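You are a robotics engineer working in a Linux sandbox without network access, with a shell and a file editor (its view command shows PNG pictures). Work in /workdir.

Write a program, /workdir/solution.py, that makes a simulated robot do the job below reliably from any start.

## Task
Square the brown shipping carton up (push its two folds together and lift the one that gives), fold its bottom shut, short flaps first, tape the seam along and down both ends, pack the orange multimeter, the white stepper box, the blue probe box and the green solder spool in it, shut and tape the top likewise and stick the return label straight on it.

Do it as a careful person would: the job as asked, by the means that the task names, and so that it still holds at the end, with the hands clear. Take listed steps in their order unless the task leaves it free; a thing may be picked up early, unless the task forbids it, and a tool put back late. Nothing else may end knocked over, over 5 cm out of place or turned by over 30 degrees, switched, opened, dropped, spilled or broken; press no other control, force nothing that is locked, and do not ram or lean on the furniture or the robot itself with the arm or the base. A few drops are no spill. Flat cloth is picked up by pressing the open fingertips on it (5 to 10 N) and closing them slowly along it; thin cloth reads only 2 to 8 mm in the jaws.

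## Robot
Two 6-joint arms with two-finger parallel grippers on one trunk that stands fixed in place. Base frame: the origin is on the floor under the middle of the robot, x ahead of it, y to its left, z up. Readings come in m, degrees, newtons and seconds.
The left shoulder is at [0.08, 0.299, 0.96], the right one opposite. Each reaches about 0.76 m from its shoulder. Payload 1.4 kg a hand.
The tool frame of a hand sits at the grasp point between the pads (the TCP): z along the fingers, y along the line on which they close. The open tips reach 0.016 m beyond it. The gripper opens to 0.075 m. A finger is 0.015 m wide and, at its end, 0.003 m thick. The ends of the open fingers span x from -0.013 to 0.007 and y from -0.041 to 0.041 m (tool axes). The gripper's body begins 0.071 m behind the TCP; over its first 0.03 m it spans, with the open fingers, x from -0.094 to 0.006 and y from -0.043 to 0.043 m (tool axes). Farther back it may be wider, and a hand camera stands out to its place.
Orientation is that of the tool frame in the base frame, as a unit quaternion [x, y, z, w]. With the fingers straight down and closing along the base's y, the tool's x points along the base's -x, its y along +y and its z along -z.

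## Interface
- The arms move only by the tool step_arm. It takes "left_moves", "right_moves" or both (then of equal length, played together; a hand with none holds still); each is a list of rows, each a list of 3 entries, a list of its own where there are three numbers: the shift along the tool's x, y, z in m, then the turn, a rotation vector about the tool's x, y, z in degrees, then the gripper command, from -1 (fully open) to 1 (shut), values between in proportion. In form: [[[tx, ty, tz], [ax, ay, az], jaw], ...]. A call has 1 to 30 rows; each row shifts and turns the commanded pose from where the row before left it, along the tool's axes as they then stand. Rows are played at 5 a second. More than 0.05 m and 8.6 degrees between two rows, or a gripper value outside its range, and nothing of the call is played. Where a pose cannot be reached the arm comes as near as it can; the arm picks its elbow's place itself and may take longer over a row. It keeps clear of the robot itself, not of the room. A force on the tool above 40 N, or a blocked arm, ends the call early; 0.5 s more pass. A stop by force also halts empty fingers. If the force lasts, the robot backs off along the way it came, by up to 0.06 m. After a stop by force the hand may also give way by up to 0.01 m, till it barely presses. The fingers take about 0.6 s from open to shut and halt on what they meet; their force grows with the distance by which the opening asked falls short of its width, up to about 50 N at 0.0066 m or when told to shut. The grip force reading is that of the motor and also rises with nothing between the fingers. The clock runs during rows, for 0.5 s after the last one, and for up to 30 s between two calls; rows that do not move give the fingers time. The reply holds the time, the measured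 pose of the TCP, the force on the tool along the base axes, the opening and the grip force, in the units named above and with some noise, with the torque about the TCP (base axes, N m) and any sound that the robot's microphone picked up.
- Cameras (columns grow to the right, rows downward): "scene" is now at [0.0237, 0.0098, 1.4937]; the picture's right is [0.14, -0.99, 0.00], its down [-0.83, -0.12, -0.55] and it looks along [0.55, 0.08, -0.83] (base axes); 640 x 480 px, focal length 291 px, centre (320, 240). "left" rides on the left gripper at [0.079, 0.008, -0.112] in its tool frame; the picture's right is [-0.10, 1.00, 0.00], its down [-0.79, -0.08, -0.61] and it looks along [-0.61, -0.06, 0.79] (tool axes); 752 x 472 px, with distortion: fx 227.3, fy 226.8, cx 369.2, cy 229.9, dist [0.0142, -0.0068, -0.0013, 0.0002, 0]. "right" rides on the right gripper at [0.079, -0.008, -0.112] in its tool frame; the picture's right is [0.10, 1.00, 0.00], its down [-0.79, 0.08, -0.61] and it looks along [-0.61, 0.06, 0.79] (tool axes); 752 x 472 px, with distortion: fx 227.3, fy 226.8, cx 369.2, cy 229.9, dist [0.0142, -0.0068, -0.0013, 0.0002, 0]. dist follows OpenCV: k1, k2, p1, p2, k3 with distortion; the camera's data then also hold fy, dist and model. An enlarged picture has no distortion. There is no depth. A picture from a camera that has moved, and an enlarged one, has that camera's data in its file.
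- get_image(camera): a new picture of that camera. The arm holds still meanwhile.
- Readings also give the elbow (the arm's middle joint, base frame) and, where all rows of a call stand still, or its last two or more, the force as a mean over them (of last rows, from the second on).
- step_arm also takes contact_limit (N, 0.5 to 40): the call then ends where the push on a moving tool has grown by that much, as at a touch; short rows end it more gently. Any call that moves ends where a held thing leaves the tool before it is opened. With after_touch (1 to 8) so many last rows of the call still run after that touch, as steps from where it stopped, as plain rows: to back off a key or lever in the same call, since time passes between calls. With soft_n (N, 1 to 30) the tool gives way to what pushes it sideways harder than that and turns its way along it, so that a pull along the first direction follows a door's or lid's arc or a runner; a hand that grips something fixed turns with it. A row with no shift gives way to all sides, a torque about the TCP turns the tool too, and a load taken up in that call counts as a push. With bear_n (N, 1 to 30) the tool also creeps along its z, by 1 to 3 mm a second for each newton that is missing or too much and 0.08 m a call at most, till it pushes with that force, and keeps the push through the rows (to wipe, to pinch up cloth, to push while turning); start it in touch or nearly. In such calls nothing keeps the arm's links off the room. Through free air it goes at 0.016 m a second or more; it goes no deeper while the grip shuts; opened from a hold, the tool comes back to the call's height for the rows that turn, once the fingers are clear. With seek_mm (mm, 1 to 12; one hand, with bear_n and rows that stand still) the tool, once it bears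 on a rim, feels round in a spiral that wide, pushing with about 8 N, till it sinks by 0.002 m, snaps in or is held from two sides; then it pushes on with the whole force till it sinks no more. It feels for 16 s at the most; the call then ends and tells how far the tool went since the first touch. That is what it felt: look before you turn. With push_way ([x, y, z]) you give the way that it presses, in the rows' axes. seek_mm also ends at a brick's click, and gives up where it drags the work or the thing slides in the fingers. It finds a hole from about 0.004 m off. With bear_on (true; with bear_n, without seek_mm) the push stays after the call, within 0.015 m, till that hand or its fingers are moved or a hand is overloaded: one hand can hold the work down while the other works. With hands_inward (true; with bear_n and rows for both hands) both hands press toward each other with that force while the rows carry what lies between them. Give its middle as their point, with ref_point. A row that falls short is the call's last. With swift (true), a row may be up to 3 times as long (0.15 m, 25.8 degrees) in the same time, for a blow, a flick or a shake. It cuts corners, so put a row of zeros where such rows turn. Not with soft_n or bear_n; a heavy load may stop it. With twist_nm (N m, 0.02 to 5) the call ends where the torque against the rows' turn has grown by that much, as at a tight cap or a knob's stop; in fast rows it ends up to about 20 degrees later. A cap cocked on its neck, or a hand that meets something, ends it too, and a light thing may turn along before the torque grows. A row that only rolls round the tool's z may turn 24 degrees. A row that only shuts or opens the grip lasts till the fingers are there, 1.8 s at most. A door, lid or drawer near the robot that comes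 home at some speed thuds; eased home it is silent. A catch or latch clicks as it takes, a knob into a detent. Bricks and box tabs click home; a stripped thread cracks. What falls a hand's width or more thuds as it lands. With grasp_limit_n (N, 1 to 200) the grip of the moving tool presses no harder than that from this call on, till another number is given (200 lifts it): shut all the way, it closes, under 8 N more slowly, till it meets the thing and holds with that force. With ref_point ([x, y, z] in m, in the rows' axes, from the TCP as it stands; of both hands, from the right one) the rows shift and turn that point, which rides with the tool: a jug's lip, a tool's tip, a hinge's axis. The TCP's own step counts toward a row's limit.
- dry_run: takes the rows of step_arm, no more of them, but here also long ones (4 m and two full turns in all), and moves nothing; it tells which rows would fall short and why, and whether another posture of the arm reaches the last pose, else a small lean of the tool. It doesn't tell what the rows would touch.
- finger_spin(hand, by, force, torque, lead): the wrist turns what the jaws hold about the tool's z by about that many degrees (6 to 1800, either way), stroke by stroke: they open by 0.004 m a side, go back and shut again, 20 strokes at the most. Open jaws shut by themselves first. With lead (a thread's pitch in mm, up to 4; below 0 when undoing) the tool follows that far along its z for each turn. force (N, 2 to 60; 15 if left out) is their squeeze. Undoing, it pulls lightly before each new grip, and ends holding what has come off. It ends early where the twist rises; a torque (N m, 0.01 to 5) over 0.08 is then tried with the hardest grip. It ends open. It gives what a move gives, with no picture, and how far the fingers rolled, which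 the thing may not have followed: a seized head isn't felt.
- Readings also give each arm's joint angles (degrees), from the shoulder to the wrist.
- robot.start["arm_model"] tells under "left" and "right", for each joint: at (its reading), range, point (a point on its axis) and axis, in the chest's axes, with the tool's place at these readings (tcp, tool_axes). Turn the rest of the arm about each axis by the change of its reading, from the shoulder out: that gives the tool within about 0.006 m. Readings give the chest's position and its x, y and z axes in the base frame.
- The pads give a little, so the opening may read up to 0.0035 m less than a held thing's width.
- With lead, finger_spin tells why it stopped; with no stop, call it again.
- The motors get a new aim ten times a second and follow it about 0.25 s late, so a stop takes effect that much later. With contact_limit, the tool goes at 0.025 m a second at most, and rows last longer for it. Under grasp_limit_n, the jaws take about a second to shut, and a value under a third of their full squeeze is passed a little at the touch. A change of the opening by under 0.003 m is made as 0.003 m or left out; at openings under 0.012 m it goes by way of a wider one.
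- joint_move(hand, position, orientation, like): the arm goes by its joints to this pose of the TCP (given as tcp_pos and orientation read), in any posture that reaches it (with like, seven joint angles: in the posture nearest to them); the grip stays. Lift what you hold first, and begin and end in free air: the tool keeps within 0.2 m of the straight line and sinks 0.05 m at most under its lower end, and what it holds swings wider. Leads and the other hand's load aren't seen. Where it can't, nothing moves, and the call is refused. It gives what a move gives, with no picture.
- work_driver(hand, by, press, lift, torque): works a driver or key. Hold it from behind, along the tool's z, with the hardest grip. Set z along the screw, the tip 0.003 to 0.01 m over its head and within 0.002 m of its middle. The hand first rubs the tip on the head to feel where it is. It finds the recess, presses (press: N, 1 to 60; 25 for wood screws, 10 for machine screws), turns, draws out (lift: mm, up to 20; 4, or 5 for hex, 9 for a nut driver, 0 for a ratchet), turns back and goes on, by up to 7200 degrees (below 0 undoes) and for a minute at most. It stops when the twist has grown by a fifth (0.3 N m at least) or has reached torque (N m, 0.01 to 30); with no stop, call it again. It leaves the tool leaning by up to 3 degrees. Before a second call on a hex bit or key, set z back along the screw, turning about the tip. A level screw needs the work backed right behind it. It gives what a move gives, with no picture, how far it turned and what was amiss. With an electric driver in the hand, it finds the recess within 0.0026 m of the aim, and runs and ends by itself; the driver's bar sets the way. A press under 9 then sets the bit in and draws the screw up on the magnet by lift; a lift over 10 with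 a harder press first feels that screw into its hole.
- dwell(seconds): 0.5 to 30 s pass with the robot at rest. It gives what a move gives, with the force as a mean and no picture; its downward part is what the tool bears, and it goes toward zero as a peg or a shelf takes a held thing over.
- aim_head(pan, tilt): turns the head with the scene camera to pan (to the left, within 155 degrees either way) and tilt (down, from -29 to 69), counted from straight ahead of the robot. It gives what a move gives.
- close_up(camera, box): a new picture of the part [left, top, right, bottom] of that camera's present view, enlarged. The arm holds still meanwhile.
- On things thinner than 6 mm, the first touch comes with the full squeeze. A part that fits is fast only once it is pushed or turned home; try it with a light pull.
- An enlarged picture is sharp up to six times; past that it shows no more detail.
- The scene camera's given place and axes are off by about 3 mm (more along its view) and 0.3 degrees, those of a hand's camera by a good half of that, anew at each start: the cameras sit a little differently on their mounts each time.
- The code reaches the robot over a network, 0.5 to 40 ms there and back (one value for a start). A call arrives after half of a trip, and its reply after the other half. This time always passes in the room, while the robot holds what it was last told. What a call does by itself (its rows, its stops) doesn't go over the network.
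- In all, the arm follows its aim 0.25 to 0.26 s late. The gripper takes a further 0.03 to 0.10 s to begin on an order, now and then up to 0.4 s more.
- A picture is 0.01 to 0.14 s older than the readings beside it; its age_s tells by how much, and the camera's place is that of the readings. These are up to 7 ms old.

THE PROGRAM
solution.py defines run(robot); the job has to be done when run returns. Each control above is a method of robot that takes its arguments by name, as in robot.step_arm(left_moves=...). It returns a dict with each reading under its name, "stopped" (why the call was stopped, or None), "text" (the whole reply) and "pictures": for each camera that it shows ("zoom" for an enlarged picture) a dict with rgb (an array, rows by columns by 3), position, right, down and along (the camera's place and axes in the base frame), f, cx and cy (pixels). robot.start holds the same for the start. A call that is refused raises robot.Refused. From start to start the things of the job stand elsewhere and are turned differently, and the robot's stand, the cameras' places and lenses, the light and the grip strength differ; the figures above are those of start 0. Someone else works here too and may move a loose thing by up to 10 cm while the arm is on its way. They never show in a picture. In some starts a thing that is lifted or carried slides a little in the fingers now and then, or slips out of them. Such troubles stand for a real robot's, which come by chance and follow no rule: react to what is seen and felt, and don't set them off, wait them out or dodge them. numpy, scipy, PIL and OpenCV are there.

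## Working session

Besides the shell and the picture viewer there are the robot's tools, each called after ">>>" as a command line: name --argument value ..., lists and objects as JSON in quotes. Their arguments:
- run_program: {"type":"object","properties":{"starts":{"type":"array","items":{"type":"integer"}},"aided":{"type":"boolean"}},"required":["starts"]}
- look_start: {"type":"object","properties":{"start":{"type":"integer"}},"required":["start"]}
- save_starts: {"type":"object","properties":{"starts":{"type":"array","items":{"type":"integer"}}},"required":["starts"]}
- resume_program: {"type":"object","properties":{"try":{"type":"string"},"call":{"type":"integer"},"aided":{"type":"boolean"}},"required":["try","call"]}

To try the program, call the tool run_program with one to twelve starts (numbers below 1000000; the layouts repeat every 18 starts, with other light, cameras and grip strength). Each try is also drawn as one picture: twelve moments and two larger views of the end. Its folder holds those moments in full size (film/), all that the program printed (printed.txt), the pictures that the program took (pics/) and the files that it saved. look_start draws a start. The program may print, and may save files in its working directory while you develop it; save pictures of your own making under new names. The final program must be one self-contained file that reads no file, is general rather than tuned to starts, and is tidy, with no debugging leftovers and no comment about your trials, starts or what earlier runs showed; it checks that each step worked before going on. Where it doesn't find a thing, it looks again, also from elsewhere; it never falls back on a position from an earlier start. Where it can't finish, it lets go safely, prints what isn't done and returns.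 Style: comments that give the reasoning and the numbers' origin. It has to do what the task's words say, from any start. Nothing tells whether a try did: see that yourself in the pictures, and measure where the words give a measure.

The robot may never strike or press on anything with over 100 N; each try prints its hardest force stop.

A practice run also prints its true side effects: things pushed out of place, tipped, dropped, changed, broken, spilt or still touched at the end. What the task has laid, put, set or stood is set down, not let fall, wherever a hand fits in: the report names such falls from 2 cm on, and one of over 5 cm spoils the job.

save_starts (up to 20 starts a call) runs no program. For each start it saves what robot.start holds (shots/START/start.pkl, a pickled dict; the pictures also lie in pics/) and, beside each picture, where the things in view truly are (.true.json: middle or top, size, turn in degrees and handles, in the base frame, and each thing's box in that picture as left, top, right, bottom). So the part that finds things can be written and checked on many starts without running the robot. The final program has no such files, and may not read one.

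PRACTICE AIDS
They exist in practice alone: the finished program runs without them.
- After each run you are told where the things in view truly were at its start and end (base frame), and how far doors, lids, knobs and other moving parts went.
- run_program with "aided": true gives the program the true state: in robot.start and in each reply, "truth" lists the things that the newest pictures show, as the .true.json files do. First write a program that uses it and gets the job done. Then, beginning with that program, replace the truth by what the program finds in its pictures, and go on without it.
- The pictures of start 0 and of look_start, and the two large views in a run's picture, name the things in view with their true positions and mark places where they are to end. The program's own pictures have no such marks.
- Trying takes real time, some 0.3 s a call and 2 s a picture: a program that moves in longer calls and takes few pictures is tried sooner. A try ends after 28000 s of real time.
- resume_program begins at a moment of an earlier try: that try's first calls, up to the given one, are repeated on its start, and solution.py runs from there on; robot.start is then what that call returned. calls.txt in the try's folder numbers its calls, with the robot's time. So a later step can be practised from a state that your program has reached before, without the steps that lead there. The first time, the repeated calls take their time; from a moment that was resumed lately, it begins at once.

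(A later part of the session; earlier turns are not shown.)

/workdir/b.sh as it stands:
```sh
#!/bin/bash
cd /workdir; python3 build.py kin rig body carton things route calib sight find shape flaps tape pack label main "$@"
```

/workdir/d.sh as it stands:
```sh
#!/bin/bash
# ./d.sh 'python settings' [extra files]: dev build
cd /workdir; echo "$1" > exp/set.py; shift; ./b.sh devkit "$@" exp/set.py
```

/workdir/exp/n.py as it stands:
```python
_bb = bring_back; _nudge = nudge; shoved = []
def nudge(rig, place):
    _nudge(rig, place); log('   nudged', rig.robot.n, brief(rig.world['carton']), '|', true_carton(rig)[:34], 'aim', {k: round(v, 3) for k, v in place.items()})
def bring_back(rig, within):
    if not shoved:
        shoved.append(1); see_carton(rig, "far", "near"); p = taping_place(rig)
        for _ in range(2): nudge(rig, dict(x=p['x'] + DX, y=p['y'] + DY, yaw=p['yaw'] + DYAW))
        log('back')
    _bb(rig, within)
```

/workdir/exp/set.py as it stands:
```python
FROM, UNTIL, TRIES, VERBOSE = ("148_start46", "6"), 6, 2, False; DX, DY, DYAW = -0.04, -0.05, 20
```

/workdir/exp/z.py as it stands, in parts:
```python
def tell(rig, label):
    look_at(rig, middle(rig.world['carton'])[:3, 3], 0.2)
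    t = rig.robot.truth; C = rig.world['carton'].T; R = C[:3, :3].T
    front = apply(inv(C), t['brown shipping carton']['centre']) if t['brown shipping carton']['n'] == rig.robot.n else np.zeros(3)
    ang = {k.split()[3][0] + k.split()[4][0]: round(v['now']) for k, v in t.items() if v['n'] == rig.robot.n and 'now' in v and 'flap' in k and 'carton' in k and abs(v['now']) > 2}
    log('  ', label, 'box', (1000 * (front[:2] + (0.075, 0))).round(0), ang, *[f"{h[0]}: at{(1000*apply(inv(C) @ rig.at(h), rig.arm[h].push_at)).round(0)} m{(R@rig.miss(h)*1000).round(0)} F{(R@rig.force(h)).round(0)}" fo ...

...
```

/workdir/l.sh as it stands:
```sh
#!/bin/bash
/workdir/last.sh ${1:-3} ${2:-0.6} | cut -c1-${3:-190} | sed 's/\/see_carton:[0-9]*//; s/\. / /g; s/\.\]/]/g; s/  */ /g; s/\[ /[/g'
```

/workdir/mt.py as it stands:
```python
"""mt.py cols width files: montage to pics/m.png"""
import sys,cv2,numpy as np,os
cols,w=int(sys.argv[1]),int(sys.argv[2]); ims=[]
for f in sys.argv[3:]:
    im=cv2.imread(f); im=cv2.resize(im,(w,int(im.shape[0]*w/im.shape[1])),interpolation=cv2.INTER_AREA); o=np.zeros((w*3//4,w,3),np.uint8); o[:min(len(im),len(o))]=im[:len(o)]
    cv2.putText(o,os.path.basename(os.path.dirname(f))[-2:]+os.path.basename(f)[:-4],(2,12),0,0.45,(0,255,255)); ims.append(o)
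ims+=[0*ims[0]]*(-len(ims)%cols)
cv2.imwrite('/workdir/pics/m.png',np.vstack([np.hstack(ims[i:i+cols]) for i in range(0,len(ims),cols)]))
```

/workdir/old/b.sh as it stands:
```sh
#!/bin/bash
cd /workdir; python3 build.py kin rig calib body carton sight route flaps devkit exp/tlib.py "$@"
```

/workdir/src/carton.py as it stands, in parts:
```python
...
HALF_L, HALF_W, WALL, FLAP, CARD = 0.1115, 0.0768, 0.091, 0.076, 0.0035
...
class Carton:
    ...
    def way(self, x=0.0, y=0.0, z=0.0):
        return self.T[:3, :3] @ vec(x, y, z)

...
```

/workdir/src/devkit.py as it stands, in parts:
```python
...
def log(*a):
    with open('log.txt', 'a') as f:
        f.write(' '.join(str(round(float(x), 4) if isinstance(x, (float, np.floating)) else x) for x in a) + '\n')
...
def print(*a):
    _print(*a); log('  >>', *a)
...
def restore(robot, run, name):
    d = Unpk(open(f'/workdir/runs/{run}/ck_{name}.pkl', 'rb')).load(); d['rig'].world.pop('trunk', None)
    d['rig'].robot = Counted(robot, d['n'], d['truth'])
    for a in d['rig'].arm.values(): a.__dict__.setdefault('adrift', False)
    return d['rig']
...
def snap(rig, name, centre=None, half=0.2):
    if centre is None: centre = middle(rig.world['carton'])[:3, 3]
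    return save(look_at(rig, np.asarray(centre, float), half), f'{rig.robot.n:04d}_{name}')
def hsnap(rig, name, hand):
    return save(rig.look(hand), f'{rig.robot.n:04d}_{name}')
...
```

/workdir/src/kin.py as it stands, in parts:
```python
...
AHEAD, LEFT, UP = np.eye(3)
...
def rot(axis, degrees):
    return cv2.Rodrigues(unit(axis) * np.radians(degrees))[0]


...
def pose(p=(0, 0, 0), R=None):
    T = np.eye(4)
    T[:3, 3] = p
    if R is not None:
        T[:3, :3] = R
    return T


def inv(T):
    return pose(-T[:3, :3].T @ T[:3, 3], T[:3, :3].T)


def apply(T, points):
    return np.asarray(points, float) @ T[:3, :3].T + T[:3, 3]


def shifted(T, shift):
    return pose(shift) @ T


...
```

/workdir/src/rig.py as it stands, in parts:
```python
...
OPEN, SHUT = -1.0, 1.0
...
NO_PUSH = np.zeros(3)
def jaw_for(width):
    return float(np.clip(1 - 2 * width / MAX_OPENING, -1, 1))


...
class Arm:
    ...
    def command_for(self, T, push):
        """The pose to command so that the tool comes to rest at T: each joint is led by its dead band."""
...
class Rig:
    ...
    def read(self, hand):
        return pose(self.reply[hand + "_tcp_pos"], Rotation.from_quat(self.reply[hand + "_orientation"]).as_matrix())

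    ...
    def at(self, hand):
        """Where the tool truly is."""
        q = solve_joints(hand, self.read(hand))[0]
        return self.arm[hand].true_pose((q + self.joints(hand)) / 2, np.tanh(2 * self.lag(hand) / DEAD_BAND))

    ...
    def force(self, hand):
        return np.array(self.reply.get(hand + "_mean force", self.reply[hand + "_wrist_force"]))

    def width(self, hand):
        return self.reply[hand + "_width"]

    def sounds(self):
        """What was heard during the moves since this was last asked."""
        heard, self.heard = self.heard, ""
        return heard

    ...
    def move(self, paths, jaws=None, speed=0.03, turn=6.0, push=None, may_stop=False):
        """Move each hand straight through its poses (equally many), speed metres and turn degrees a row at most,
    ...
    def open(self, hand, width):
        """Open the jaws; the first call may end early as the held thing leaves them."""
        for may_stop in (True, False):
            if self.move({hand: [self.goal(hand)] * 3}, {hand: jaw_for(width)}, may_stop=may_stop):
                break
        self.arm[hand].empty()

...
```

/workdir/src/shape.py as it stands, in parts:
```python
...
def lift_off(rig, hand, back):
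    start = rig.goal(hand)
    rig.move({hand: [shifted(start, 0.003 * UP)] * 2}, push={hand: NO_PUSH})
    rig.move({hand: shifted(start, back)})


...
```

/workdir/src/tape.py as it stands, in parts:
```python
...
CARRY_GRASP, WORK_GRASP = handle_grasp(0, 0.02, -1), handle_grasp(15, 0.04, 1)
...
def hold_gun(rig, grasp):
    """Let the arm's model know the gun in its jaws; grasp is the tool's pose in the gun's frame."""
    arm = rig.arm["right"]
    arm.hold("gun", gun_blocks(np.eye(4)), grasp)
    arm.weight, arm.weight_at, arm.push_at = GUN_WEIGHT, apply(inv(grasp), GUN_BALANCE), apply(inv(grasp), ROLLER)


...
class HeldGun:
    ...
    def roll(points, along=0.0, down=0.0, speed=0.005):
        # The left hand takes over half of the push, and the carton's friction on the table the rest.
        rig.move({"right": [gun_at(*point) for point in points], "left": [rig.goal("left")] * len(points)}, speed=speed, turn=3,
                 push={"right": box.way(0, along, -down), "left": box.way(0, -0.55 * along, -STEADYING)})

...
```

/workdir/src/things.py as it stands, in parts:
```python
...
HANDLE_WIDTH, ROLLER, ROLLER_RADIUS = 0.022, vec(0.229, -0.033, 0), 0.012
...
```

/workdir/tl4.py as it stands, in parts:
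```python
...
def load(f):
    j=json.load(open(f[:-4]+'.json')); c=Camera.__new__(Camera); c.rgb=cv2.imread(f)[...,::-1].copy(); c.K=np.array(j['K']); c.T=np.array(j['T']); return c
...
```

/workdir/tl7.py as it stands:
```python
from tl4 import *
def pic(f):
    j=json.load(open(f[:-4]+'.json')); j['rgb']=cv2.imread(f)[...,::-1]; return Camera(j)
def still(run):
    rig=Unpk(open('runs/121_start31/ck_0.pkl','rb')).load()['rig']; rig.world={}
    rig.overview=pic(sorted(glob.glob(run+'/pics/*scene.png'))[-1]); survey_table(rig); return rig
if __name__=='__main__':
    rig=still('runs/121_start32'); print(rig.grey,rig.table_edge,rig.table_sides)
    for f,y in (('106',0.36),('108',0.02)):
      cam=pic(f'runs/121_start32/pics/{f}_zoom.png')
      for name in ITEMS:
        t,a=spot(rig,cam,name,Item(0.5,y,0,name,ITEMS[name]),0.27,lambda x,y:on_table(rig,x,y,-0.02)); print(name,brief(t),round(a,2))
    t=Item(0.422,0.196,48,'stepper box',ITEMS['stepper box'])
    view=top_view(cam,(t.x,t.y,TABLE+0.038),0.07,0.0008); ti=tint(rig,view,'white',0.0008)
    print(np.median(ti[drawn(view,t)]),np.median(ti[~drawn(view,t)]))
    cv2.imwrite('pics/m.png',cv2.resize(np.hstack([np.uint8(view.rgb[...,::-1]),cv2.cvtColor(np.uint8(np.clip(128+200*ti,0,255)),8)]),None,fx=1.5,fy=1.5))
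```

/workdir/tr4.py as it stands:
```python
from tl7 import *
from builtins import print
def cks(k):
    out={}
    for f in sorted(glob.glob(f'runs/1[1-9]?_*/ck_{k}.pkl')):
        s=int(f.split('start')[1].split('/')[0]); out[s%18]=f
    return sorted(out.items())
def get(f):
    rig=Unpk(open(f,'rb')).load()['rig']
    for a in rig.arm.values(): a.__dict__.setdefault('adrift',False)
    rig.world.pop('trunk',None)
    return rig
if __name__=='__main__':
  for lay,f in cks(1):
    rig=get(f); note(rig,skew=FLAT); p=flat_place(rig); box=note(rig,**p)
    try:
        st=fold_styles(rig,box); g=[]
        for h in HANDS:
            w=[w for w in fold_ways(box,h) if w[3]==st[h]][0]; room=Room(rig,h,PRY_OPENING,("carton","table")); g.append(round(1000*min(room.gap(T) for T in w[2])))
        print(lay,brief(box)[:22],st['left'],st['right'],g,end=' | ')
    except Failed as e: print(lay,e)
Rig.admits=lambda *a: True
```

```bash
cd /workdir && cat runs/165_start46/log.txt | cut -c1-200 | sed 's/see_carton:[0-9]*//'
```

```text
== 6 tape the bottom [call 318 t 656]
   nudged 332 (0.425 -0.057 70.3) sk-2.6 f83 n45 | [0.397, -0.132, 0.861] y-20 t90  aim {'x': np.float64(0.425), 'y': -0.08, 'yaw': 75.0}
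   nudged 343 (0.411 -0.078 78.8) sk-2.6 f83 n45 | [0.393, -0.157, 0.861] y-12 t90  aim {'x': np.float64(0.425), 'y': -0.08, 'yaw': 75.0}
back
   nudged 355 (0.406 -0.046 64.9) sk-2.6 f53 n49 | [0.372, -0.117, 0.861] y-26 t90  aim {'x': np.float64(0.465), 'y': -0.03, 'yaw': 55.0}
   nudged 365 (0.446 -0.060 54.3) sk-2.6 f53 n49 | [0.4, -0.124, 0.861] y-36 t90  aim {'x': np.float64(0.465), 'y': -0.03, 'yaw': 55.0}
   nudged 374 (0.466 -0.032 54.4) sk-2.6 f53 n49 | [0.42, -0.096, 0.861] y-36 t90  aim {'x': np.float64(0.465), 'y': -0.03, 'yaw': 55.0}
  NOTE 428 draw_strip:2134/roll:2100 heard: snap
     (0.467 -0.030 54.0) sk-2.6 f90 n90 | [0.421, -0.094, 0.861] y-37 t90 
== end [call 451 t 996]
```

```bash
cd /workdir && ./d.sh 'FROM, UNTIL, TRIES, VERBOSE = ("148_start46", "15"), 15, 2, False; DX, DY, DYAW = -0.04, 0.06, -18' exp/n.py
```

```text
(no output)
```

>>> resume_program --try "148_start46" --call 799 --aided true

```text
start 46: the program ran to its end; ended at 2128 s after 150 calls; force stops 0; side effects: none; picture: runs/166_start46/film.png
truly, at the start (base frame, m): orange multimeter middle [0.525, 0.256, 0.755], turned -66.0 degrees; brown shipping carton inside top [0.476, 0.056, 0.818], turned -89.0 degrees; white stepper box middle [0.449, 0.359, 0.759], turned -94.0 degrees; blue probe box middle [0.55, 0.421, 0.752], turned -175.0 degrees; green solder spool middle [0.468, -0.459, 0.754], turned -151.0 degrees; return label middle [0.671, 0.334, 0.815], turned -60.0 degrees; brown shipping carton back bottom flap middle [0.435, -0.095, 0.751], turned to 0.0 degrees (shut 90.0, open 0.0); brown shipping carton right bottom flap middle [0.44, -0.13, 0.744], turned to -0.0 degrees (shut 90.0, open 0.0); brown shipping carton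 front bottom flap middle [0.431, 0.055, 0.742], turned to 0.0 degrees (shut 90.0, open 0.0); brown shipping carton left bottom flap middle [0.434, 0.09, 0.748], turned to 0.0 degrees (shut 90.0, open 0.0); brown shipping carton back wall middle [0.519, -0.093, 0.751], turned to 178.0 degrees (shut 90.0, open 0.0); brown shipping carton left wall middle [0.514, 0.092, 0.748], turned to 2.0 degrees (shut 90.0, open 0.0); white sleeve middle [0.449, 0.536, 0.762], turned 90.0 degrees; white sleeve middle [0.449, 0.562, 0.762], turned 90.0 degrees; brown shipping carton left top flap middle [0.594, 0.094, 0.748], turned to 0.0 degrees (shut 90.0, open 0.0); white sleeve middle [0.449, 0.588, 0.762], turned 90.0 degrees
truly, at the end (base frame, m): brown shipping carton middle [0.503, 0.021, 0.787], turned -38.0 degrees; orange multimeter middle [0.457, 0.012, 0.762], turned -128.0 degrees; brown shipping carton inside top [0.456, -0.039, 0.748], turned -38.0 degrees; white stepper box middle [0.419, -0.031, 0.766], turned -39.0 degrees; blue probe box middle [0.534, -0.048, 0.759], turned -127.0 degrees; green solder spool middle [0.481, -0.082, 0.761], turned -59.0 degrees; return label middle [0.671, 0.334, 0.815], turned -60.0 degrees; white sleeve middle [0.449, 0.562, 0.762], turned 90.0 degrees; white sleeve middle [0.449, 0.536, 0.762], turned 90.0 degrees; white sleeve middle [0.449, 0.588, 0.762], turned 90.0 degrees; white sleeve middle [0.449, 0.614, 0.762], turned 90.0 degrees; red thumb nut middle [0.408, 0.684, 0.746], turned -90.0 degrees; ball castor middle [0.494, 0.575, 0.765], turned -90.0 degrees; digit tube middle [0.507, -0.569, 0.778], turned -82.0 degrees; digit tube middle [0.507, -0.615, 0.778], turned -104.0 degrees; red thumb nut middle [0.408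, 0.74, 0.746], turned -90.0 degrees
truly, parts that move: brown shipping carton back bottom flap turns from 90 (shut) to 0 (open) degrees: 0 at the start, -9.4 to 90.3 on the way, 90 at the end; brown shipping carton right bottom flap turns from 90 (shut) to 0 (open) degrees: -0 at the start, -0 to 129.6 on the way, 89.7 at the end; brown shipping carton front bottom flap turns from 90 (shut) to 0 (open) degrees: 0 at the start, -10.5 to 90.3 on the way, 90 at the end; brown shipping carton left bottom flap turns from 90 (shut) to 0 (open) degrees: 0 at the start, 0 to 129.1 on the way, 89.7 at the end; brown shipping carton back wall turns from 90 (shut) to 0 (open) degrees: 178 at the start, 45 to 178 on the way, 92.6 at the end; brown shipping carton left wall turns from 90 (shut) to 0 (open) degrees: 2 at the start, 2 to 135 on the way, 87.4 at the end; brown shipping carton left top flap turns from 90 (shut) to 0 (open) degrees: 0 at the start, 0 to 115 on the way, 90 at the end; brown shipping carton front top flap turns from 90 (shut) to 0 (open) degrees: 0 at the start, -10.2 to 90.3 on the way, 90.3 at the end
could not : stopped in row 9 (right hand): the held thing left the tool; the commanded pose is now the measured one
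```

```bash
cd /workdir && cat runs/166_start46/log.txt | cut -c1-100 | sed 's/see_carton:[0-9]*//'
```

```text
== 15 tape the top [call 799 t 1776]
   nudged 813 (0.431 -0.011 41.8) sk1.5 f54 n43 | [0.49, 0.037, 0.787] y-49 t90  aim {'x': np.float6
   nudged 823 (0.404 0.015 35.1) sk1.5 f54 n43 | [0.47, 0.057, 0.787] y-55 t90  aim {'x': np.float64
back
   nudged 835 (0.428 -0.012 43.8) sk1.5 f53 n43 | [0.485, 0.038, 0.787] y-47 t90  aim {'x': np.float
   nudged 846 (0.454 -0.037 52.4) sk1.5 f53 n43 | [0.503, 0.021, 0.787] y-38 t90  aim {'x': np.float
  STOPPED call 859 raise_gun:2147/travel:796 stopped in row 9 (right hand): the held thing left the 
  >> could not : stopped in row 9 (right hand): the held thing left the tool; the commanded pose is 
    at mishap [859] l: p[0.235 0.561 1.076] miss[-4.6  2.5 14.6] F[-0.  0.  1.] w0.064 r: p[ 0.408 -
     [0.503, 0.021, 0.787] y-38 t90 BB=90 fB=90 LT=89 fT=53 BT=45 RT=89 
  NOTE 923 draw_strip:2129/roll:2100 heard: rip, snap, rip
  NOTE 926 draw_strip:2134/roll:2100 heard: snap
     (0.455 -0.037 52.3) sk1.5 f90 n90 | [0.503, 0.021, 0.787] y-38 t90 
== end [call 949 t 2128]
```

```bash
cd /workdir && sed -n '/^def draw_strip/,/^def tape_seam/p' src/tape.py; ls runs/166_start46/s_*.png; python3 mt.py 2 700 runs/166_start46/s_*step15.png runs/166_start46/s_*_mishap.png
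```

```text
def draw_strip(rig, force):
    """One strip: up the far end wall, along the seam and down the near end wall. The roller bears on the walls with
    this force, and on the top with 2 N more, since friction in the big joints takes that much more of it. Tells
    whether the tape was heard to run on all three stretches without breaking."""
    def gun_at(y, z, tilt):
        # The roller's middle is at (y, z) in the carton's frame; the handle stands upright, tilted back by tilt.
        R = box.T[:3, :3] @ rot(UP, box.skew / 2) @ rot(AHEAD, tilt) @ np.column_stack([-UP, -LEFT, -AHEAD])
        return pose(apply(box.T, (0, y, z + CARD / 2)) - R @ ROLLER, R) @ rig.arm["right"].grasp

    def roll(points, along=0.0, down=0.0, speed=0.005):
        # The left hand takes over half of the push, and the carton's friction on the table the rest.
        rig.move({"right": [gun_at(*point) for point in points], "left": [rig.goal("left")] * len(points)}, speed=speed, turn=3,
                 push={"right": box.way(0, along, -down), "left": box.way(0, -0.55 * along, -STEADYING)})

    box = hold_flaps_astride(rig)
    # The legs from the top and from the bottom meet at the wall's middle.
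    end, top, leg = HALF_L + ROLLER_RADIUS, ROLLER_RADIUS - 0.002, -0.043
    travel(rig, "right", gun_at(-end - 0.02, 0.05, 5), speed=0.025)
    see_held_gun(rig)
    rig.reach({"right": [gun_at(-end - 0.02, leg + 0.01, 5), gun_at(-end - 0.008, leg, 5)]}, speed=0.01)
    rig.sounds()
    roll([(-end, leg, 5)] * 6, along=force - 2, speed=0.004)
    roll([(-end, -0.006, 5)] * 2, along=force - 2)
    # The roller tells where the wall is now, should the carton have given way.
    gave = rig.miss("right") @ box.way(y=1) - 0.002
    box = note(rig, x=box.x + box.way(y=gave)[0], y=box.y + box.way(y=gave)[1])
    roll([(-end, -0.006, 5)] * 3)
    heard = [rig.sounds()]
    roll([(-end, top + 0.005, 5), (0.02 - end, top + 0.004, 5)])
    roll([(0.02 - end, top, 5)] * 3, down=force + 2)
    need(rig.miss("right")[2] > -0.011, "the roller has missed the top")
    roll([(-0.04, top, 5)] * 2, down=force + 2)
    hold_beside_seam(rig, box)
    roll([(0.1, top, -25)] * 2, down=force + 2, speed=0.008)
    roll([(0.112, top, -30)] * 2, down=force + 2)
    roll([(0.112, top + 0.003, -30)] * 2)
    heard.append(rig.sounds())
    # Tilted by less than 40 degrees the blade would touch the wall; by over 55 the hand would meet the trunk.
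    roll([(end + 0.005, top + 0.002, -40), (end + 0.005, -0.01, -49)])
    roll([(end, -0.012, -49)] * 5, along=-force)
    roll([(end, leg - 0.003, -49)] * 2, along=-force)
    roll([(end + 0.002, leg, -49)] * 3)
    heard.append(rig.sounds())
    # Backing off and lifting the gun draws the tape across its blade.
    roll([(end + 0.008, leg - 0.004, -49), (end + 0.035, leg, -30), (end + 0.05, -0.02, -10)])
    roll([(end + 0.05, 0.06, 5), (end + 0.05, 0.08, 5)], speed=0.01)
    lift_off(rig, "left", 0.05 * UP)
    park(rig, "left")
    return all("rip" in sounds for sounds in heard) and "snap" not in heard[1]


def raise_gun(rig):
    """Up to where it has room to be turned roller down, and in from the table's edge, so that it hangs over the table."""
    T = rig.goal("right")
    wanted = max(0, rig.table_edge + 0.15 - apply(T, rig.arm["right"].weight_at)[0])
    ends = [(200 * (wanted - ahead) + 0.1 * abs(turn), pose(T[:3, 3] + (ahead, -0.2 * ahead, 0.14), rot(UP, turn) @ T[:3, :3]))
            for ahead, turn in product(np.linspace(0, wanted, 5), (0, -12, 12))]
    end = best_way(rig, [(cost, "right", [end], end) for cost, end in ends], enough=(6, 0.02))
    travel(rig, "right", shifted(T, 0.14 * UP) if end is None else end, speed=0.02)


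def tape_seam(rig):
runs/166_start46/s_0860_mishap.png
runs/166_start46/s_0861_mishap_right.png
runs/166_start46/s_0949_step15.png
```

View /workdir/pics/m.png

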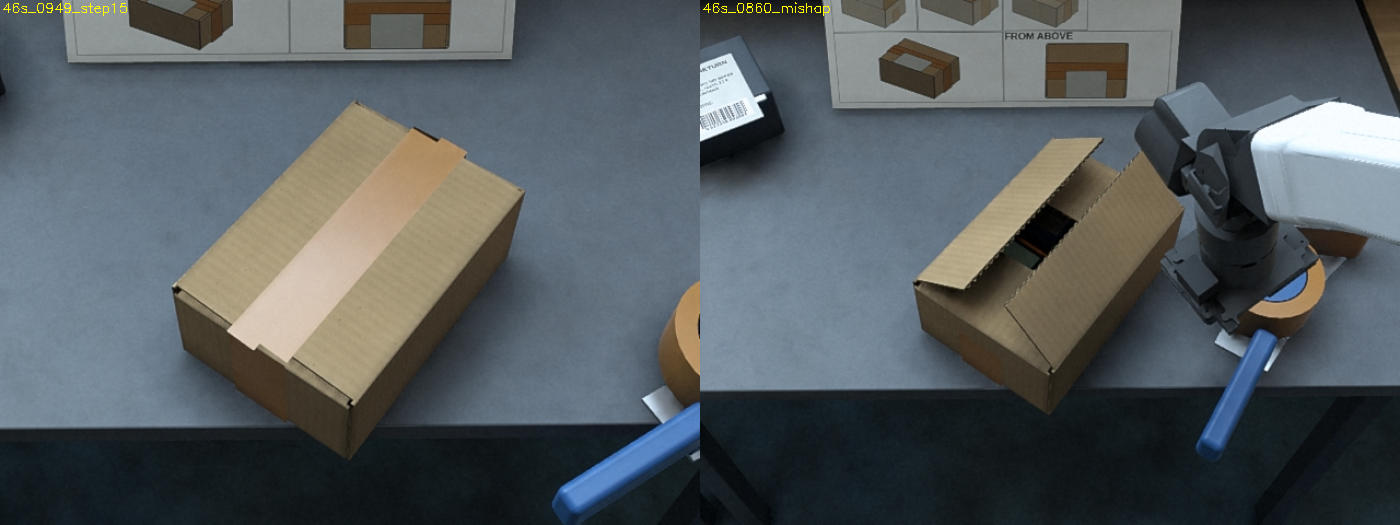

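```bash
cd /workdir && for f in runs/1[3-6]?_*/log.txt; do grep -H "NOTE.*draw_strip.*snap" $f | awk -v f=$f '{printf "%s[%s] ", substr($4,12,4), $6$7$8$9}'; done | tr -s ' ' | fold -w 200 | head -12; python3 - <<'EOF'
import cv2
a=cv2.imread('/workdir/runs/166_start46/s_0949_step15.png'); print(a.shape)
h,w=a.shape[:2]; s=w/700
c=a[int(280*s):int(470*s),int(160*s):int(380*s)]
c=cv2.resize(c,None,fx=3.5/s,fy=3.5/s,interpolation=cv2.INTER_CUBIC); c=cv2.convertScaleAbs(c,alpha=2.0)
cv2.imwrite('/workdir/pics/m.png',c)
EOF
```

```text
1941[snap] 1941[snap] 1941[snap] 1941[snap] 1941[snap] 1941[snap] 1941[snap] 1941[snap] 1947[snap] 1942[rip,snap,rip] 1947[snap] 1947[snap] 1947[snap] 1947[snap] 1942[rip,snap,rip] 1947[snap] 1947[sna
p] 1942[rip,snap,rip] 1947[snap] 1964[snap] 1950[snap,rip,rip] 1968[rip,snap,rip] 1973[snap] 1988[snap] 1965[snap,rip,rip] 1983[rip,snap,rip] 1988[snap] 1988[snap] 1982[snap,rip] 1988[snap] 1988[snap]
 1988[snap] 1965[snap,rip,rip] 1983[rip,snap,rip] 1988[snap] 1988[snap] 1983[rip,snap,rip] 1988[snap] 1988[snap] 1988[snap] 1988[snap] 2134[snap] 2129[rip,snap,rip] 2134[snap] (480, 640, 3)
```

View /workdir/pics/m.png

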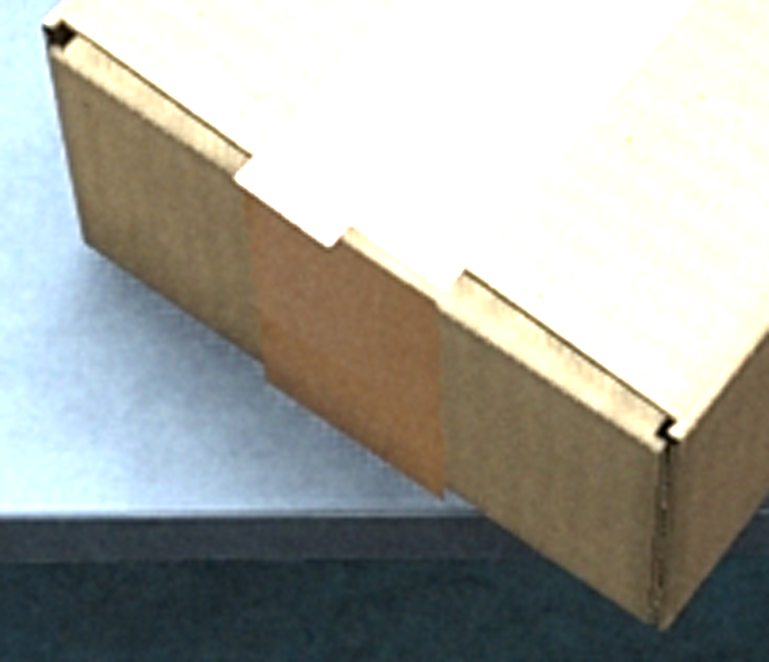

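```bash
cd /workdir && for f in runs/1[3-6]?_*/log.txt; do awk -v f=${f:5:11} '/^== /{s=$2} /^   gun/{g=$3" "$4" "$5" "$6} /NOTE.*draw_strip.*snap/{x=""; for(i=5;i<=NF;i++) x=x $i; if (x!="snap") e=e" "x; else {printf "%s s%s %s%s | ", f, s, g, e; e=""}}' $f; done | tr -s ' ' | sed 's/_start/_/g; s/\. / /g' | fold -w 220; sed -n 1,22p src/tape.py; sed -n '/^def see_held_gun/,/^def hold_flaps/p' src/tape.py | head -40
```

```text
134_36 s6 [-3 0 6.] | 134_36 s15 [-1 0 2.] | 134_37 s6 [ 2 0 -8.] | 134_37 s15 [ 3 0 -2.] | 134_50 s6 [-3 0 15.] | 134_50 s15 [ 3 0 -7.] | 134_53 s6 [-0 0 -2.] | 134_53 s15 [3 0 3.] | 138_41 s6 [-4 0 4.] | 138_41 s15 [-1
 0 5.] rip,snap,rip | 138_42 s6 [ 1 0 -4.] | 138_42 s15 [-1 0 -2.] | 138_43 s6 [-6 0 22.] | 138_43 s15 [ 1 0 -5.] rip,snap,rip | 138_44 s6 [ 4 0 -11.] | 138_44 s15 [ 5 0 -9.] rip,snap,rip | 141_39 s6 | 147_44 s15 snap,ri
p,rip rip,snap,rip | 148_45 s6 [2 0 2.] | 148_45 s15 [ 3 0 -8.] snap,rip,rip rip,snap,rip | 148_46 s6 [0 0 5.] | 148_47 s6 [-4 0 9.] snap,rip | 148_47 s15 [1 0 2.] | 148_48 s6 [ 2 0 -4.] | 148_48 s15 [1 0 0.] snap,rip,ri
p rip,snap,rip | 148_49 s6 [ 0 0 10.] | 148_49 s15 [ 3 0 -5.] rip,snap,rip | 148_51 s6 [-1 0 2.] | 148_51 s15 [-1 0 4.] | 149_46 s15 [2 0 2.] | 165_46 s6 | 166_46 s15 rip,snap,rip | from flaps import *

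# ---- Taping ----------------------------------------------------------------------------------------------------------

# The gun's weight in N (from the arm's sag under it) and the point where it acts.
GUN_WEIGHT, GUN_BALANCE = 4.0, vec(0.11, 0.01, 0)


def handle_grasp(tilt, along, camera_side):
    return pose((along, 0, -0.005), axes(rot(LEFT, -tilt) @ -UP, camera_side * AHEAD))


# Taping needs the camera on the roll's side of the hand. The wrist cannot turn that far where the gun is found, so
# the gun is first laid down across with the other grasp; that also clears the carton's place.
CARRY_GRASP, WORK_GRASP = handle_grasp(0, 0.02, -1), handle_grasp(15, 0.04, 1)
GUN_OPENING = 0.048
# The left hand presses the carton down with this many newtons while it is taped.
STEADYING = 11.0


def hold_gun(rig, grasp):
    """Let the arm's model know the gun in its jaws; grasp is the tool's pose in the gun's frame."""
def see_held_gun(rig):
    """Measure how the gun sits in the jaws from the blue hub of its roll, which fills the hand camera's view."""
    cam, gun = rig.look("right"), HeldGun(rig.at("right"), WORK_GRASP)
    seen = closed(tint(rig, cam, "blue", None) > 0.65, 3) > 0
    for blurs in ((24, 12), (8, 4), (4, 2)):
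        # Only the roll round the hub is sure not to be blue.
        known = grown(drawn(cam, gun), 20) & cam.rgb.any(-1)
        gun = fit(cam, seen, known, gun, dict(along=0.001, tipped=0.5), blurs)
    roller = np.linalg.norm(apply(inv(gun.slid_grasp), ROLLER) - apply(inv(WORK_GRASP), ROLLER))
    need(agreement(drawn(cam, gun), seen, known, 6) > GOOD_MATCH and roller < 0.025, "the tape gun has slid in the jaws")
    hold_gun(rig, gun.slid_grasp)


def take_gun(rig, grasp):
    find(rig, "gun")
    gun, _ = go_down_on(rig, "right", "gun", lambda gun: grasp, lambda gun, grasp: gun.T @ grasp, GUN_OPENING)
    need(abs(rig.shut("right") - HANDLE_WIDTH) < 0.004, "the right hand has missed the tape gun")
    hold_gun(rig, grasp)
    rig.gun_home = rig.gun_home or gun
    del rig.world["gun"]
    rig.move({"right": shifted(gun.T @ grasp, 0.04 * UP)}, speed=0.008)


def put_gun(rig, gun):
    """Lay the held gun down as given; the table takes over its weight before the jaws open."""
    travel(rig, "right", shifted(gun.T @ rig.arm["right"].grasp, 0.04 * UP), speed=0.025)
    need(abs(rig.width("right") - HANDLE_WIDTH) < 0.004, "the tape gun has slipped out")
    T = gun.T @ rig.arm["right"].grasp
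    rig.reach({"right": [shifted(T, 0.02 * UP), shifted(T, 0.002 * UP)]}, speed=0.008)
    rig.arm["right"].weight = 0.0
    rig.move({"right": [T] * 3})
    rig.open("right", GUN_OPENING)
    rig.world["gun"] = gun
    rig.move({"right": shifted(rig.goal("right"), 0.07 * UP)})
    park(rig, "right")


def gun_place(rig, guns, grasps, others):
    """The best of these (cost, gun) that has room among the others and that the hand can take by all the grasps."""
    ways = []
```

```bash
cd /workdir && cat > tw2.py <<'EOF'
from tr4 import *
tiles=[]
for r in '148_start45 148_start48 148_start49 138_start43 148_start47 148_start51 149_start46 138_start42'.split():
    f=sorted(glob.glob(f'runs/{r}/s_*step15.png'))[0]; a=cv2.imread(f); j=json.load(open(f[:-4]+'.json')); K,T=np.array(j['K']),np.array(j['T'])
    box=get(f'runs/{r}/ck_16.pkl').world['carton']
    p=apply(inv(T),apply(box.T,(0,HALF_L,-0.015))); u=K@p/p[2]
    M=np.array([[4.,0,190-4*u[0]],[0,4.,170-4*u[1]]]); c=cv2.warpAffine(a,M,(380,380),flags=cv2.INTER_CUBIC)
    c=(255*(c/max(c.max(),1))**0.8).astype(np.uint8); cv2.putText(c,r,(5,20),0,0.6,(0,255,255),1); tiles.append(c)
cv2.imwrite('pics/m.png',np.vstack([np.hstack(tiles[:4]),np.hstack(tiles[4:])]))
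EOF
python3 tw2.py
```

```text
(no output)
```

View /workdir/pics/m.png

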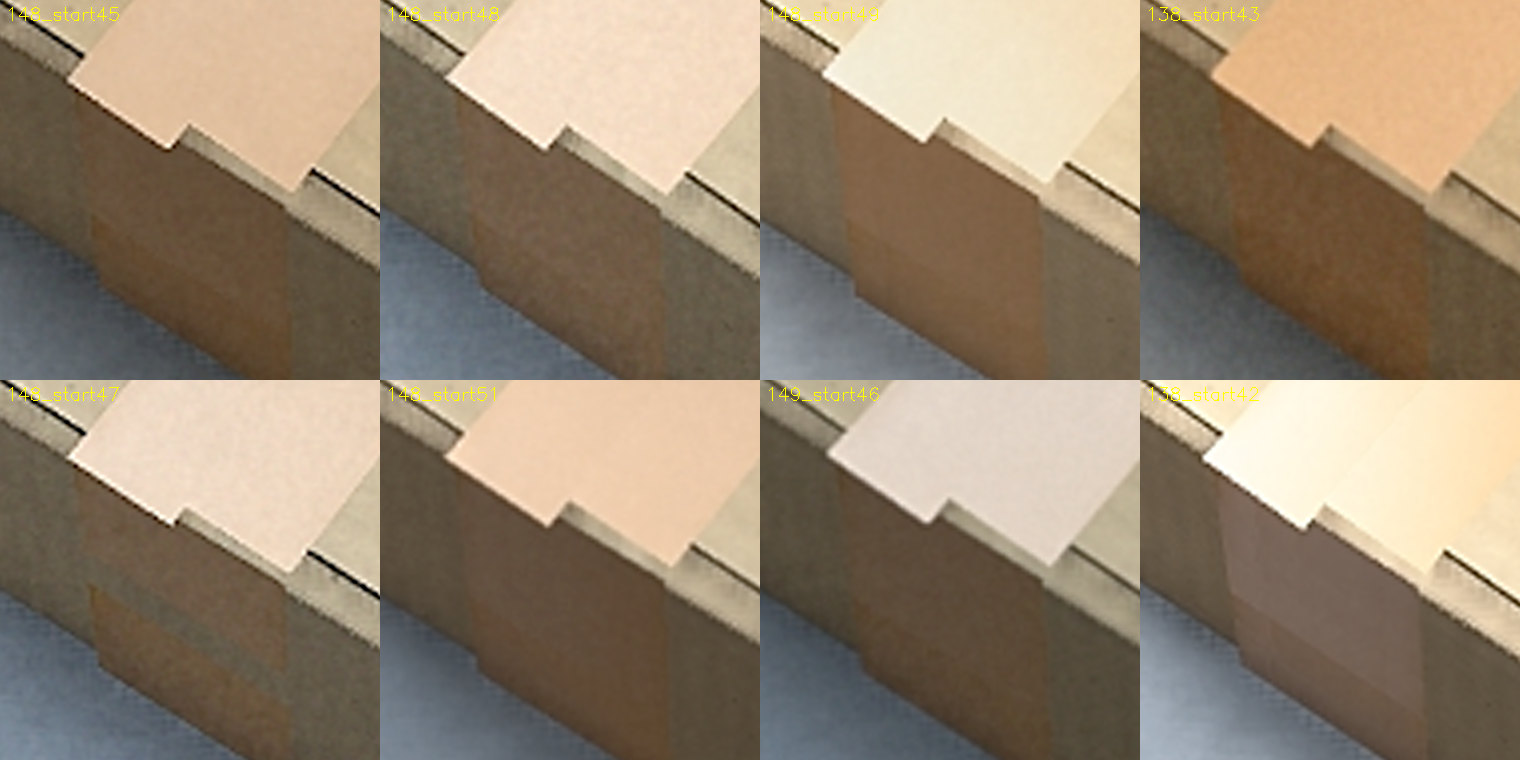

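```bash
cd /workdir && cat > exp/p.py <<'EOF'
def probe(robot):
    rig = restore(robot, "166_start46", "16"); rig.reply = robot.start; box = rig.world['carton']
    L, R = rig.arm['left'], rig.arm['right']
    hold_gun(rig, WORK_GRASP); R.jaw = SHUT; L.jaw = jaw_for(rig.width('left'))
    R.aim = rig.read('right'); T = rig.at('right')
    P = apply(T, R.push_at)
    R.goal = shifted(pose(P, rot(box.way(1), 9)) @ pose(-P) @ T, 0.02 * UP); R.aim = R.command_for(T, NO_PUSH)
    def roller(): return (1000 * apply(inv(box.T) @ rig.at('right'), R.push_at) - (0, 1000 * (HALF_L + ROLLER_RADIUS), 0)).round(0)
    def tilt(): G = inv(box.T) @ rig.at('right') @ inv(WORK_GRASP); return round(np.degrees(np.arctan2(G[1, 0], -G[2, 0])))
    log('start', roller(), tilt(), ROLLER, ROLLER_RADIUS)
    snap(rig, 'p0', half=0.16)
    for f in STEPS:
        rig.move({'right': [shifted(T, box.way(0, -0.005))] * ROWS}, speed=0.005, push={'right': box.way(0, -f)})
        log(f, roller(), tilt(), rig.force('right').round(0), rig.sounds())
    snap(rig, 'p1', half=0.16); hsnap(rig, 'p1h', 'left')
EOF
./d.sh 'run = probe; STEPS = (0, 1, 2, 3, 4, 5, 6, 7, 9, 11); ROWS = 2' exp/p.py; sed -n '/^def hold_gun/,/^@/p' src/tape.py | head -12
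```

```text
def hold_gun(rig, grasp):
    """Let the arm's model know the gun in its jaws; grasp is the tool's pose in the gun's frame."""
    arm = rig.arm["right"]
    arm.hold("gun", gun_blocks(np.eye(4)), grasp)
    arm.weight, arm.weight_at, arm.push_at = GUN_WEIGHT, apply(inv(grasp), GUN_BALANCE), apply(inv(grasp), ROLLER)


@dataclass
```

>>> resume_program --try "166_start46" --call 922

```text
start 46: the program ran to its end; ended at 2079 s after 13 calls; force stops 0; side effects: pc gun on the floor; pc carton left top is still touched; pc carton front top is still touched; picture: runs/167_start46/film.png
truly, at the start (base frame, m): orange multimeter middle [0.525, 0.256, 0.755], turned -66.0 degrees; brown shipping carton inside top [0.476, 0.056, 0.818], turned -89.0 degrees; white stepper box middle [0.449, 0.359, 0.759], turned -94.0 degrees; blue probe box middle [0.55, 0.421, 0.752], turned -175.0 degrees; green solder spool middle [0.468, -0.459, 0.754], turned -151.0 degrees; return label middle [0.671, 0.334, 0.815], turned -60.0 degrees; brown shipping carton back bottom flap middle [0.435, -0.095, 0.751], turned to 0.0 degrees (shut 90.0, open 0.0); brown shipping carton right bottom flap middle [0.44, -0.13, 0.744], turned to -0.0 degrees (shut 90.0, open 0.0); brown shipping carton front bottom flap middle [0.431, 0.055, 0.742], turned to 0.0 degrees (shut 90.0, open 0.0); brown shipping carton left bottom flap middle [0.434, 0.09, 0.748], turned to 0.0 degrees (shut 90.0, open 0.0); brown shipping carton back wall middle [0.519, -0.093, 0.751], turned to 178.0 degrees (shut 90.0, open 0.0); brown shipping carton left wall middle [0.514, 0.092, 0.748], turned to 2.0 degrees (shut 90.0, open 0.0); white sleeve middle [0.449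, 0.536, 0.762], turned 90.0 degrees; white sleeve middle [0.449, 0.562, 0.762], turned 90.0 degrees; brown shipping carton left top flap middle [0.594, 0.094, 0.748], turned to 0.0 degrees (shut 90.0, open 0.0); white sleeve middle [0.449, 0.588, 0.762], turned 90.0 degrees
truly, at the end (base frame, m): brown shipping carton middle [0.559, 0.016, 0.787], turned -54.0 degrees; return label middle [0.671, 0.334, 0.815], turned -60.0 degrees; brown shipping carton left top flap middle [0.457, 0.029, 0.826], turned to 95.0 degrees (shut 90.0, open 0.0); brown shipping carton left wall middle [0.433, 0.059, 0.787], turned to 87.5 degrees (shut 90.0, open 0.0); brown shipping carton front top flap middle [0.528, -0.007, 0.833], turned to 90.3 degrees (shut 90.0, open 0.0); brown shipping carton back top flap middle [0.463, -0.062, 0.856], turned to 52.5 degrees (shut 90.0, open 0.0); brown shipping carton back wall middle [0.439, -0.08, 0.787], turned to 92.5 degrees (shut 90.0, open 0.0); brown shipping carton back bottom flap middle [0.47, -0.057, 0.742], turned to 90.0 degrees (shut 90.0, open 0.0); brown shipping carton right top flap middle [0.541, -0.093, 0.829], turned to 90.0 degrees (shut 90.0, open 0.0); brown shipping carton right wall middle [0.565, -0.123, 0.787], turned to 87.5 degrees (shut 90.0, open 0.0); carton leaflet middle [0.811, 0.007, 0.873], turned -90.0 degrees; label feeder middle [0.694, 0.347, 0.777], turned -60.0 degrees
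truly, parts that move: brown shipping carton back bottom flap turns from 90 (shut) to 0 (open) degrees: 0 at the start, 0 to 90 on the way, 90 at the end; brown shipping carton right bottom flap turns from 90 (shut) to 0 (open) degrees: -0 at the start, -0 to -0 on the way, -0 at the end; brown shipping carton front bottom flap turns from 90 (shut) to 0 (open) degrees: 0 at the start, 0 to 0 on the way, 0 at the end; brown shipping carton left bottom flap turns from 90 (shut) to 0 (open) degrees: 0 at the start, 0 to 0 on the way, 0 at the end; brown shipping carton back wall turns from 90 (shut) to 0 (open) degrees: 178 at the start, 92.5 to 178 on the way, 92.5 at the end; brown shipping carton left wall turns from 90 (shut) to 0 (open) degrees: 2 at the start, 2 to 87.5 on the way, 87.5 at the end; brown shipping carton left top flap turns from 90 (shut) to 0 (open) degrees: 0 at the start, 0 to 95 on the way, 95 at the end; brown shipping carton right top flap turns from 90 (shut) to 0 (open) degrees: 88.6 at the start, 88.6 to 90 on the way, 90 at the end
```

```bash
cd /workdir && cat runs/167_start46/log.txt | cut -c1-160; python3 mt.py 3 520 runs/167_start46/s_*.png
```

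```text
start [-22. -63.  31.] -57 [ 0.229 -0.033  0.   ] 0.012
0 [-27. -84.  37.] -58 [ 1.  7. -2.]  snap
1 [-27. -85.  39.] -58 [ 1.  6. -3.] 
2 [-29. -89.  43.] -60 [-0.  6. -1.] 
3 [-35. -95.  45.] -61 [ 1.  5. -3.] 
4 [ -42. -102.   48.] -62 [ 0.  6. -3.] 
5 [ -47. -109.   52.] -63 [ 1.  6. -2.] 
6 [ -54. -115.   55.] -65 [ 2.  5. -3.] 
7 [ -61. -122.   59.] -66 [ 0.  5. -2.] 
9 [ -74. -134.   66.] -68 [ 1.  5. -2.] 
11 [ -88. -145.   74.] -71 [ 0.  5. -2.] 
```

```bash
cd /workdir && python3 - <<'EOF'
s=open('src/tape.py').read()
d=s[s.index('def draw_strip'):s.index('def raise_gun')]
a=d.index('    roll([(0.1, top, -25)] * 2'); b=d.index('    lift_off(rig, "left"')
loop='''    def tell():
        G = inv(box.T) @ rig.at('right') @ inv(rig.arm['right'].grasp); p = 1000 * apply(G, ROLLER) - (0, 1000 * end, 0)
        return f"{p[1]:.0f}/{p[2]:.0f}/{np.degrees(np.arctan2(G[1, 0], -G[2, 0])):.0f}" + ''.join(w[0] for w in rig.sounds().replace(',', ' ').replace('rip', 'r ').replace('snap', 'S ').split())
    for i, variant in enumerate(VARIANTS):
        o = []
        if i:
            roll([(end + 0.02, 0.05, -10), (0.07, top + 0.015, -15), (0.07, top + 0.004, -15)], speed=0.01); roll([(0.07, top, -15)] * 3, down=force + 2)
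        roll([(0.1, top, -25)] * 2, down=force + 2, speed=0.008)
        roll([(0.112, top, -30)] * 2, down=force + 2); o.append(tell())
        roll([(0.112, top + 0.003, -30)] * 2)
        roll([(end + 0.005, top + 0.002, -40), (end + 0.005, -0.01, -49)]); o.append(tell())
        if variant == 'A': roll([(end, -0.012, -49)] * 5, along=-force); o.append(tell())
        if variant == 'B':
            for f in (0, 1.5, 3, 4.5, 6, 7): roll([(end, -0.012, -49)] * 2, along=-f, speed=0.002); o.append(tell())
        if variant == 'C': roll([(end, z, -49) for z in np.linspace(-0.011, -0.018, 12)], along=-force, speed=0.002); o.append(tell())
        roll([(end, leg - 0.003, -49)] * 2, along=-force); o.append(tell())
        roll([(end + 0.002, leg, -49)] * 3); o.append(tell())
        roll([(end + 0.008, leg - 0.004, -49), (end + 0.035, leg, -30), (end + 0.05, -0.02, -10)]); o.append(tell())
        roll([(end + 0.05, 0.06, 5)], speed=0.01)
        log(variant, *o)
    raise Stop
'''
open('exp/q.py','w').write(d[:a]+loop)
EOF
./d.sh 'FROM, UNTIL, TRIES, VERBOSE = ("148_start46", "15"), 15, 3, False; VARIANTS = "AABCABCAAC"' exp/q.py
```

```text
(no output)
```

>>> resume_program --try "148_start46" --call 799

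```text
start 46: the program ran to its end; ended at 2166 s after 168 calls; force stops 0; side effects: pc carton front top is still touched; pc gun is still touched; picture: runs/168_start46/film.png
truly, at the start (base frame, m): orange multimeter middle [0.525, 0.256, 0.755], turned -66.0 degrees; brown shipping carton inside top [0.476, 0.056, 0.818], turned -89.0 degrees; white stepper box middle [0.449, 0.359, 0.759], turned -94.0 degrees; blue probe box middle [0.55, 0.421, 0.752], turned -175.0 degrees; green solder spool middle [0.468, -0.459, 0.754], turned -151.0 degrees; return label middle [0.671, 0.334, 0.815], turned -60.0 degrees; brown shipping carton back bottom flap middle [0.435, -0.095, 0.751], turned to 0.0 degrees (shut 90.0, open 0.0); brown shipping carton right bottom flap middle [0.44, -0.13, 0.744], turned to -0.0 degrees (shut 90.0, open 0.0); brown shipping carton front bottom flap middle [0.431, 0.055, 0.742], turned to 0.0 degrees (shut 90.0, open 0.0); brown shipping carton left bottom flap middle [0.434, 0.09, 0.748], turned to 0.0 degrees (shut 90.0, open 0.0); brown shipping carton back wall middle [0.519, -0.093, 0.751], turned to 178.0 degrees (shut 90.0, open 0.0); brown shipping carton left wall middle [0.514, 0.092, 0.748], turned to 2.0 degrees (shut 90.0, open 0.0); white sleeve middle [0.449, 0.536, 0.762], turned 90.0 degrees; white sleeve middle [0.449, 0.562, 0.762], turned 90.0 degrees; brown shipping carton left top flap middle [0.594, 0.094, 0.748], turned to 0.0 degrees (shut 90.0, open 0.0); white sleeve middle [0.449, 0.588, 0.762], turned 90.0 degrees
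truly, at the end (base frame, m): brown shipping carton middle [0.515, 0.026, 0.787], turned -37.0 degrees; brown shipping carton front top flap middle [0.492, -0.004, 0.833], turned to 90.2 degrees (shut 90.0, open 0.0); blue tape gun middle [0.381, 0.033, 1.027], turned 155.0 degrees; brown shipping carton left top flap middle [0.413, 0.009, 0.829], turned to 89.9 degrees (shut 90.0, open 0.0); brown shipping carton back top flap middle [0.45, -0.069, 0.833], turned to 89.5 degrees (shut 90.0, open 0.0); brown shipping carton left wall middle [0.382, 0.031, 0.787], turned to 87.5 degrees (shut 90.0, open 0.0); brown shipping carton right top flap middle [0.528, -0.082, 0.829], turned to 89.9 degrees (shut 90.0, open 0.0); brown shipping carton back wall middle [0.427, -0.1, 0.787], turned to 92.5 degrees (shut 90.0, open 0.0); brown shipping carton right wall middle [0.56, -0.104, 0.787], turned to 87.5 degrees (shut 90.0, open 0.0); carton leaflet middle [0.811, 0.007, 0.873], turned -90.0 degrees; label feeder middle [0.694, 0.347, 0.777], turned -60.0 degrees
truly, parts that move: brown shipping carton back bottom flap turns from 90 (shut) to 0 (open) degrees: 0 at the start, 0 to 90 on the way, 90 at the end; brown shipping carton right bottom flap turns from 90 (shut) to 0 (open) degrees: -0 at the start, -0 to -0 on the way, -0 at the end; brown shipping carton front bottom flap turns from 90 (shut) to 0 (open) degrees: 0 at the start, 0 to 0 on the way, 0 at the end; brown shipping carton left bottom flap turns from 90 (shut) to 0 (open) degrees: 0 at the start, 0 to 0 on the way, 0 at the end; brown shipping carton back wall turns from 90 (shut) to 0 (open) degrees: 178 at the start, 92.5 to 178 on the way, 92.5 at the end; brown shipping carton left wall turns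 from 90 (shut) to 0 (open) degrees: 2 at the start, 2 to 87.5 on the way, 87.5 at the end; brown shipping carton left top flap turns from 90 (shut) to 0 (open) degrees: 0 at the start, 0 to 90 on the way, 89.9 at the end; brown shipping carton back top flap turns from 90 (shut) to 0 (open) degrees: 45.1 at the start, 45.1 to 90.3 on the way, 89.5 at the end
```

```bash
cd /workdir && grep -v NOTE runs/168_start46/log.txt | cut -c1-200
```

```text
== 15 tape the top [call 799 t 1776]
A -28/12/-33rrrrrr 9/-12/-48 -4/-12/-49r -3/-43/-50r 1/-40/-49 52/-19/-9
A -26/12/-32Srrr 9/-11/-48 -3/-10/-49r -3/-42/-50r 0/-40/-50 51/-19/-9
B -26/12/-32Srrr 8/-10/-48 2/-11/-49 0/-10/-49 -1/-11/-49 -2/-11/-49r -3/-11/-49 -4/-11/-49 -3/-45/-49rSr -0/-42/-49 52/-20/-9
C -29/12/-33Srr 8/-13/-48r -3/-17/-49r -3/-42/-49r -0/-41/-50 49/-21/-9
A -30/12/-33Srr 7/-12/-48 -4/-13/-49r -4/-44/-49rSr -0/-40/-49 49/-19/-9
B -30/12/-33Srr 7/-13/-48 1/-14/-48 -1/-13/-49 -1/-13/-49 -2/-13/-49r -3/-13/-49 -4/-13/-49 -4/-46/-49rSr -1/-42/-49 51/-21/-9
C -30/12/-33Srr 8/-13/-48r -4/-17/-49r -4/-46/-49rSr -0/-42/-49 47/-19/-9
A -29/12/-33Srr 7/-14/-48 -5/-13/-49r -4/-45/-49rSr -1/-42/-49 47/-21/-9
A -30/12/-33Srr 6/-13/-48 -4/-12/-49r -4/-46/-49rSr -1/-42/-49 49/-19/-10
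C -29/12/-33Srr 7/-13/-48 -4/-18/-49r -4/-46/-49rSr -1/-41/-49 46/-20/-9
```

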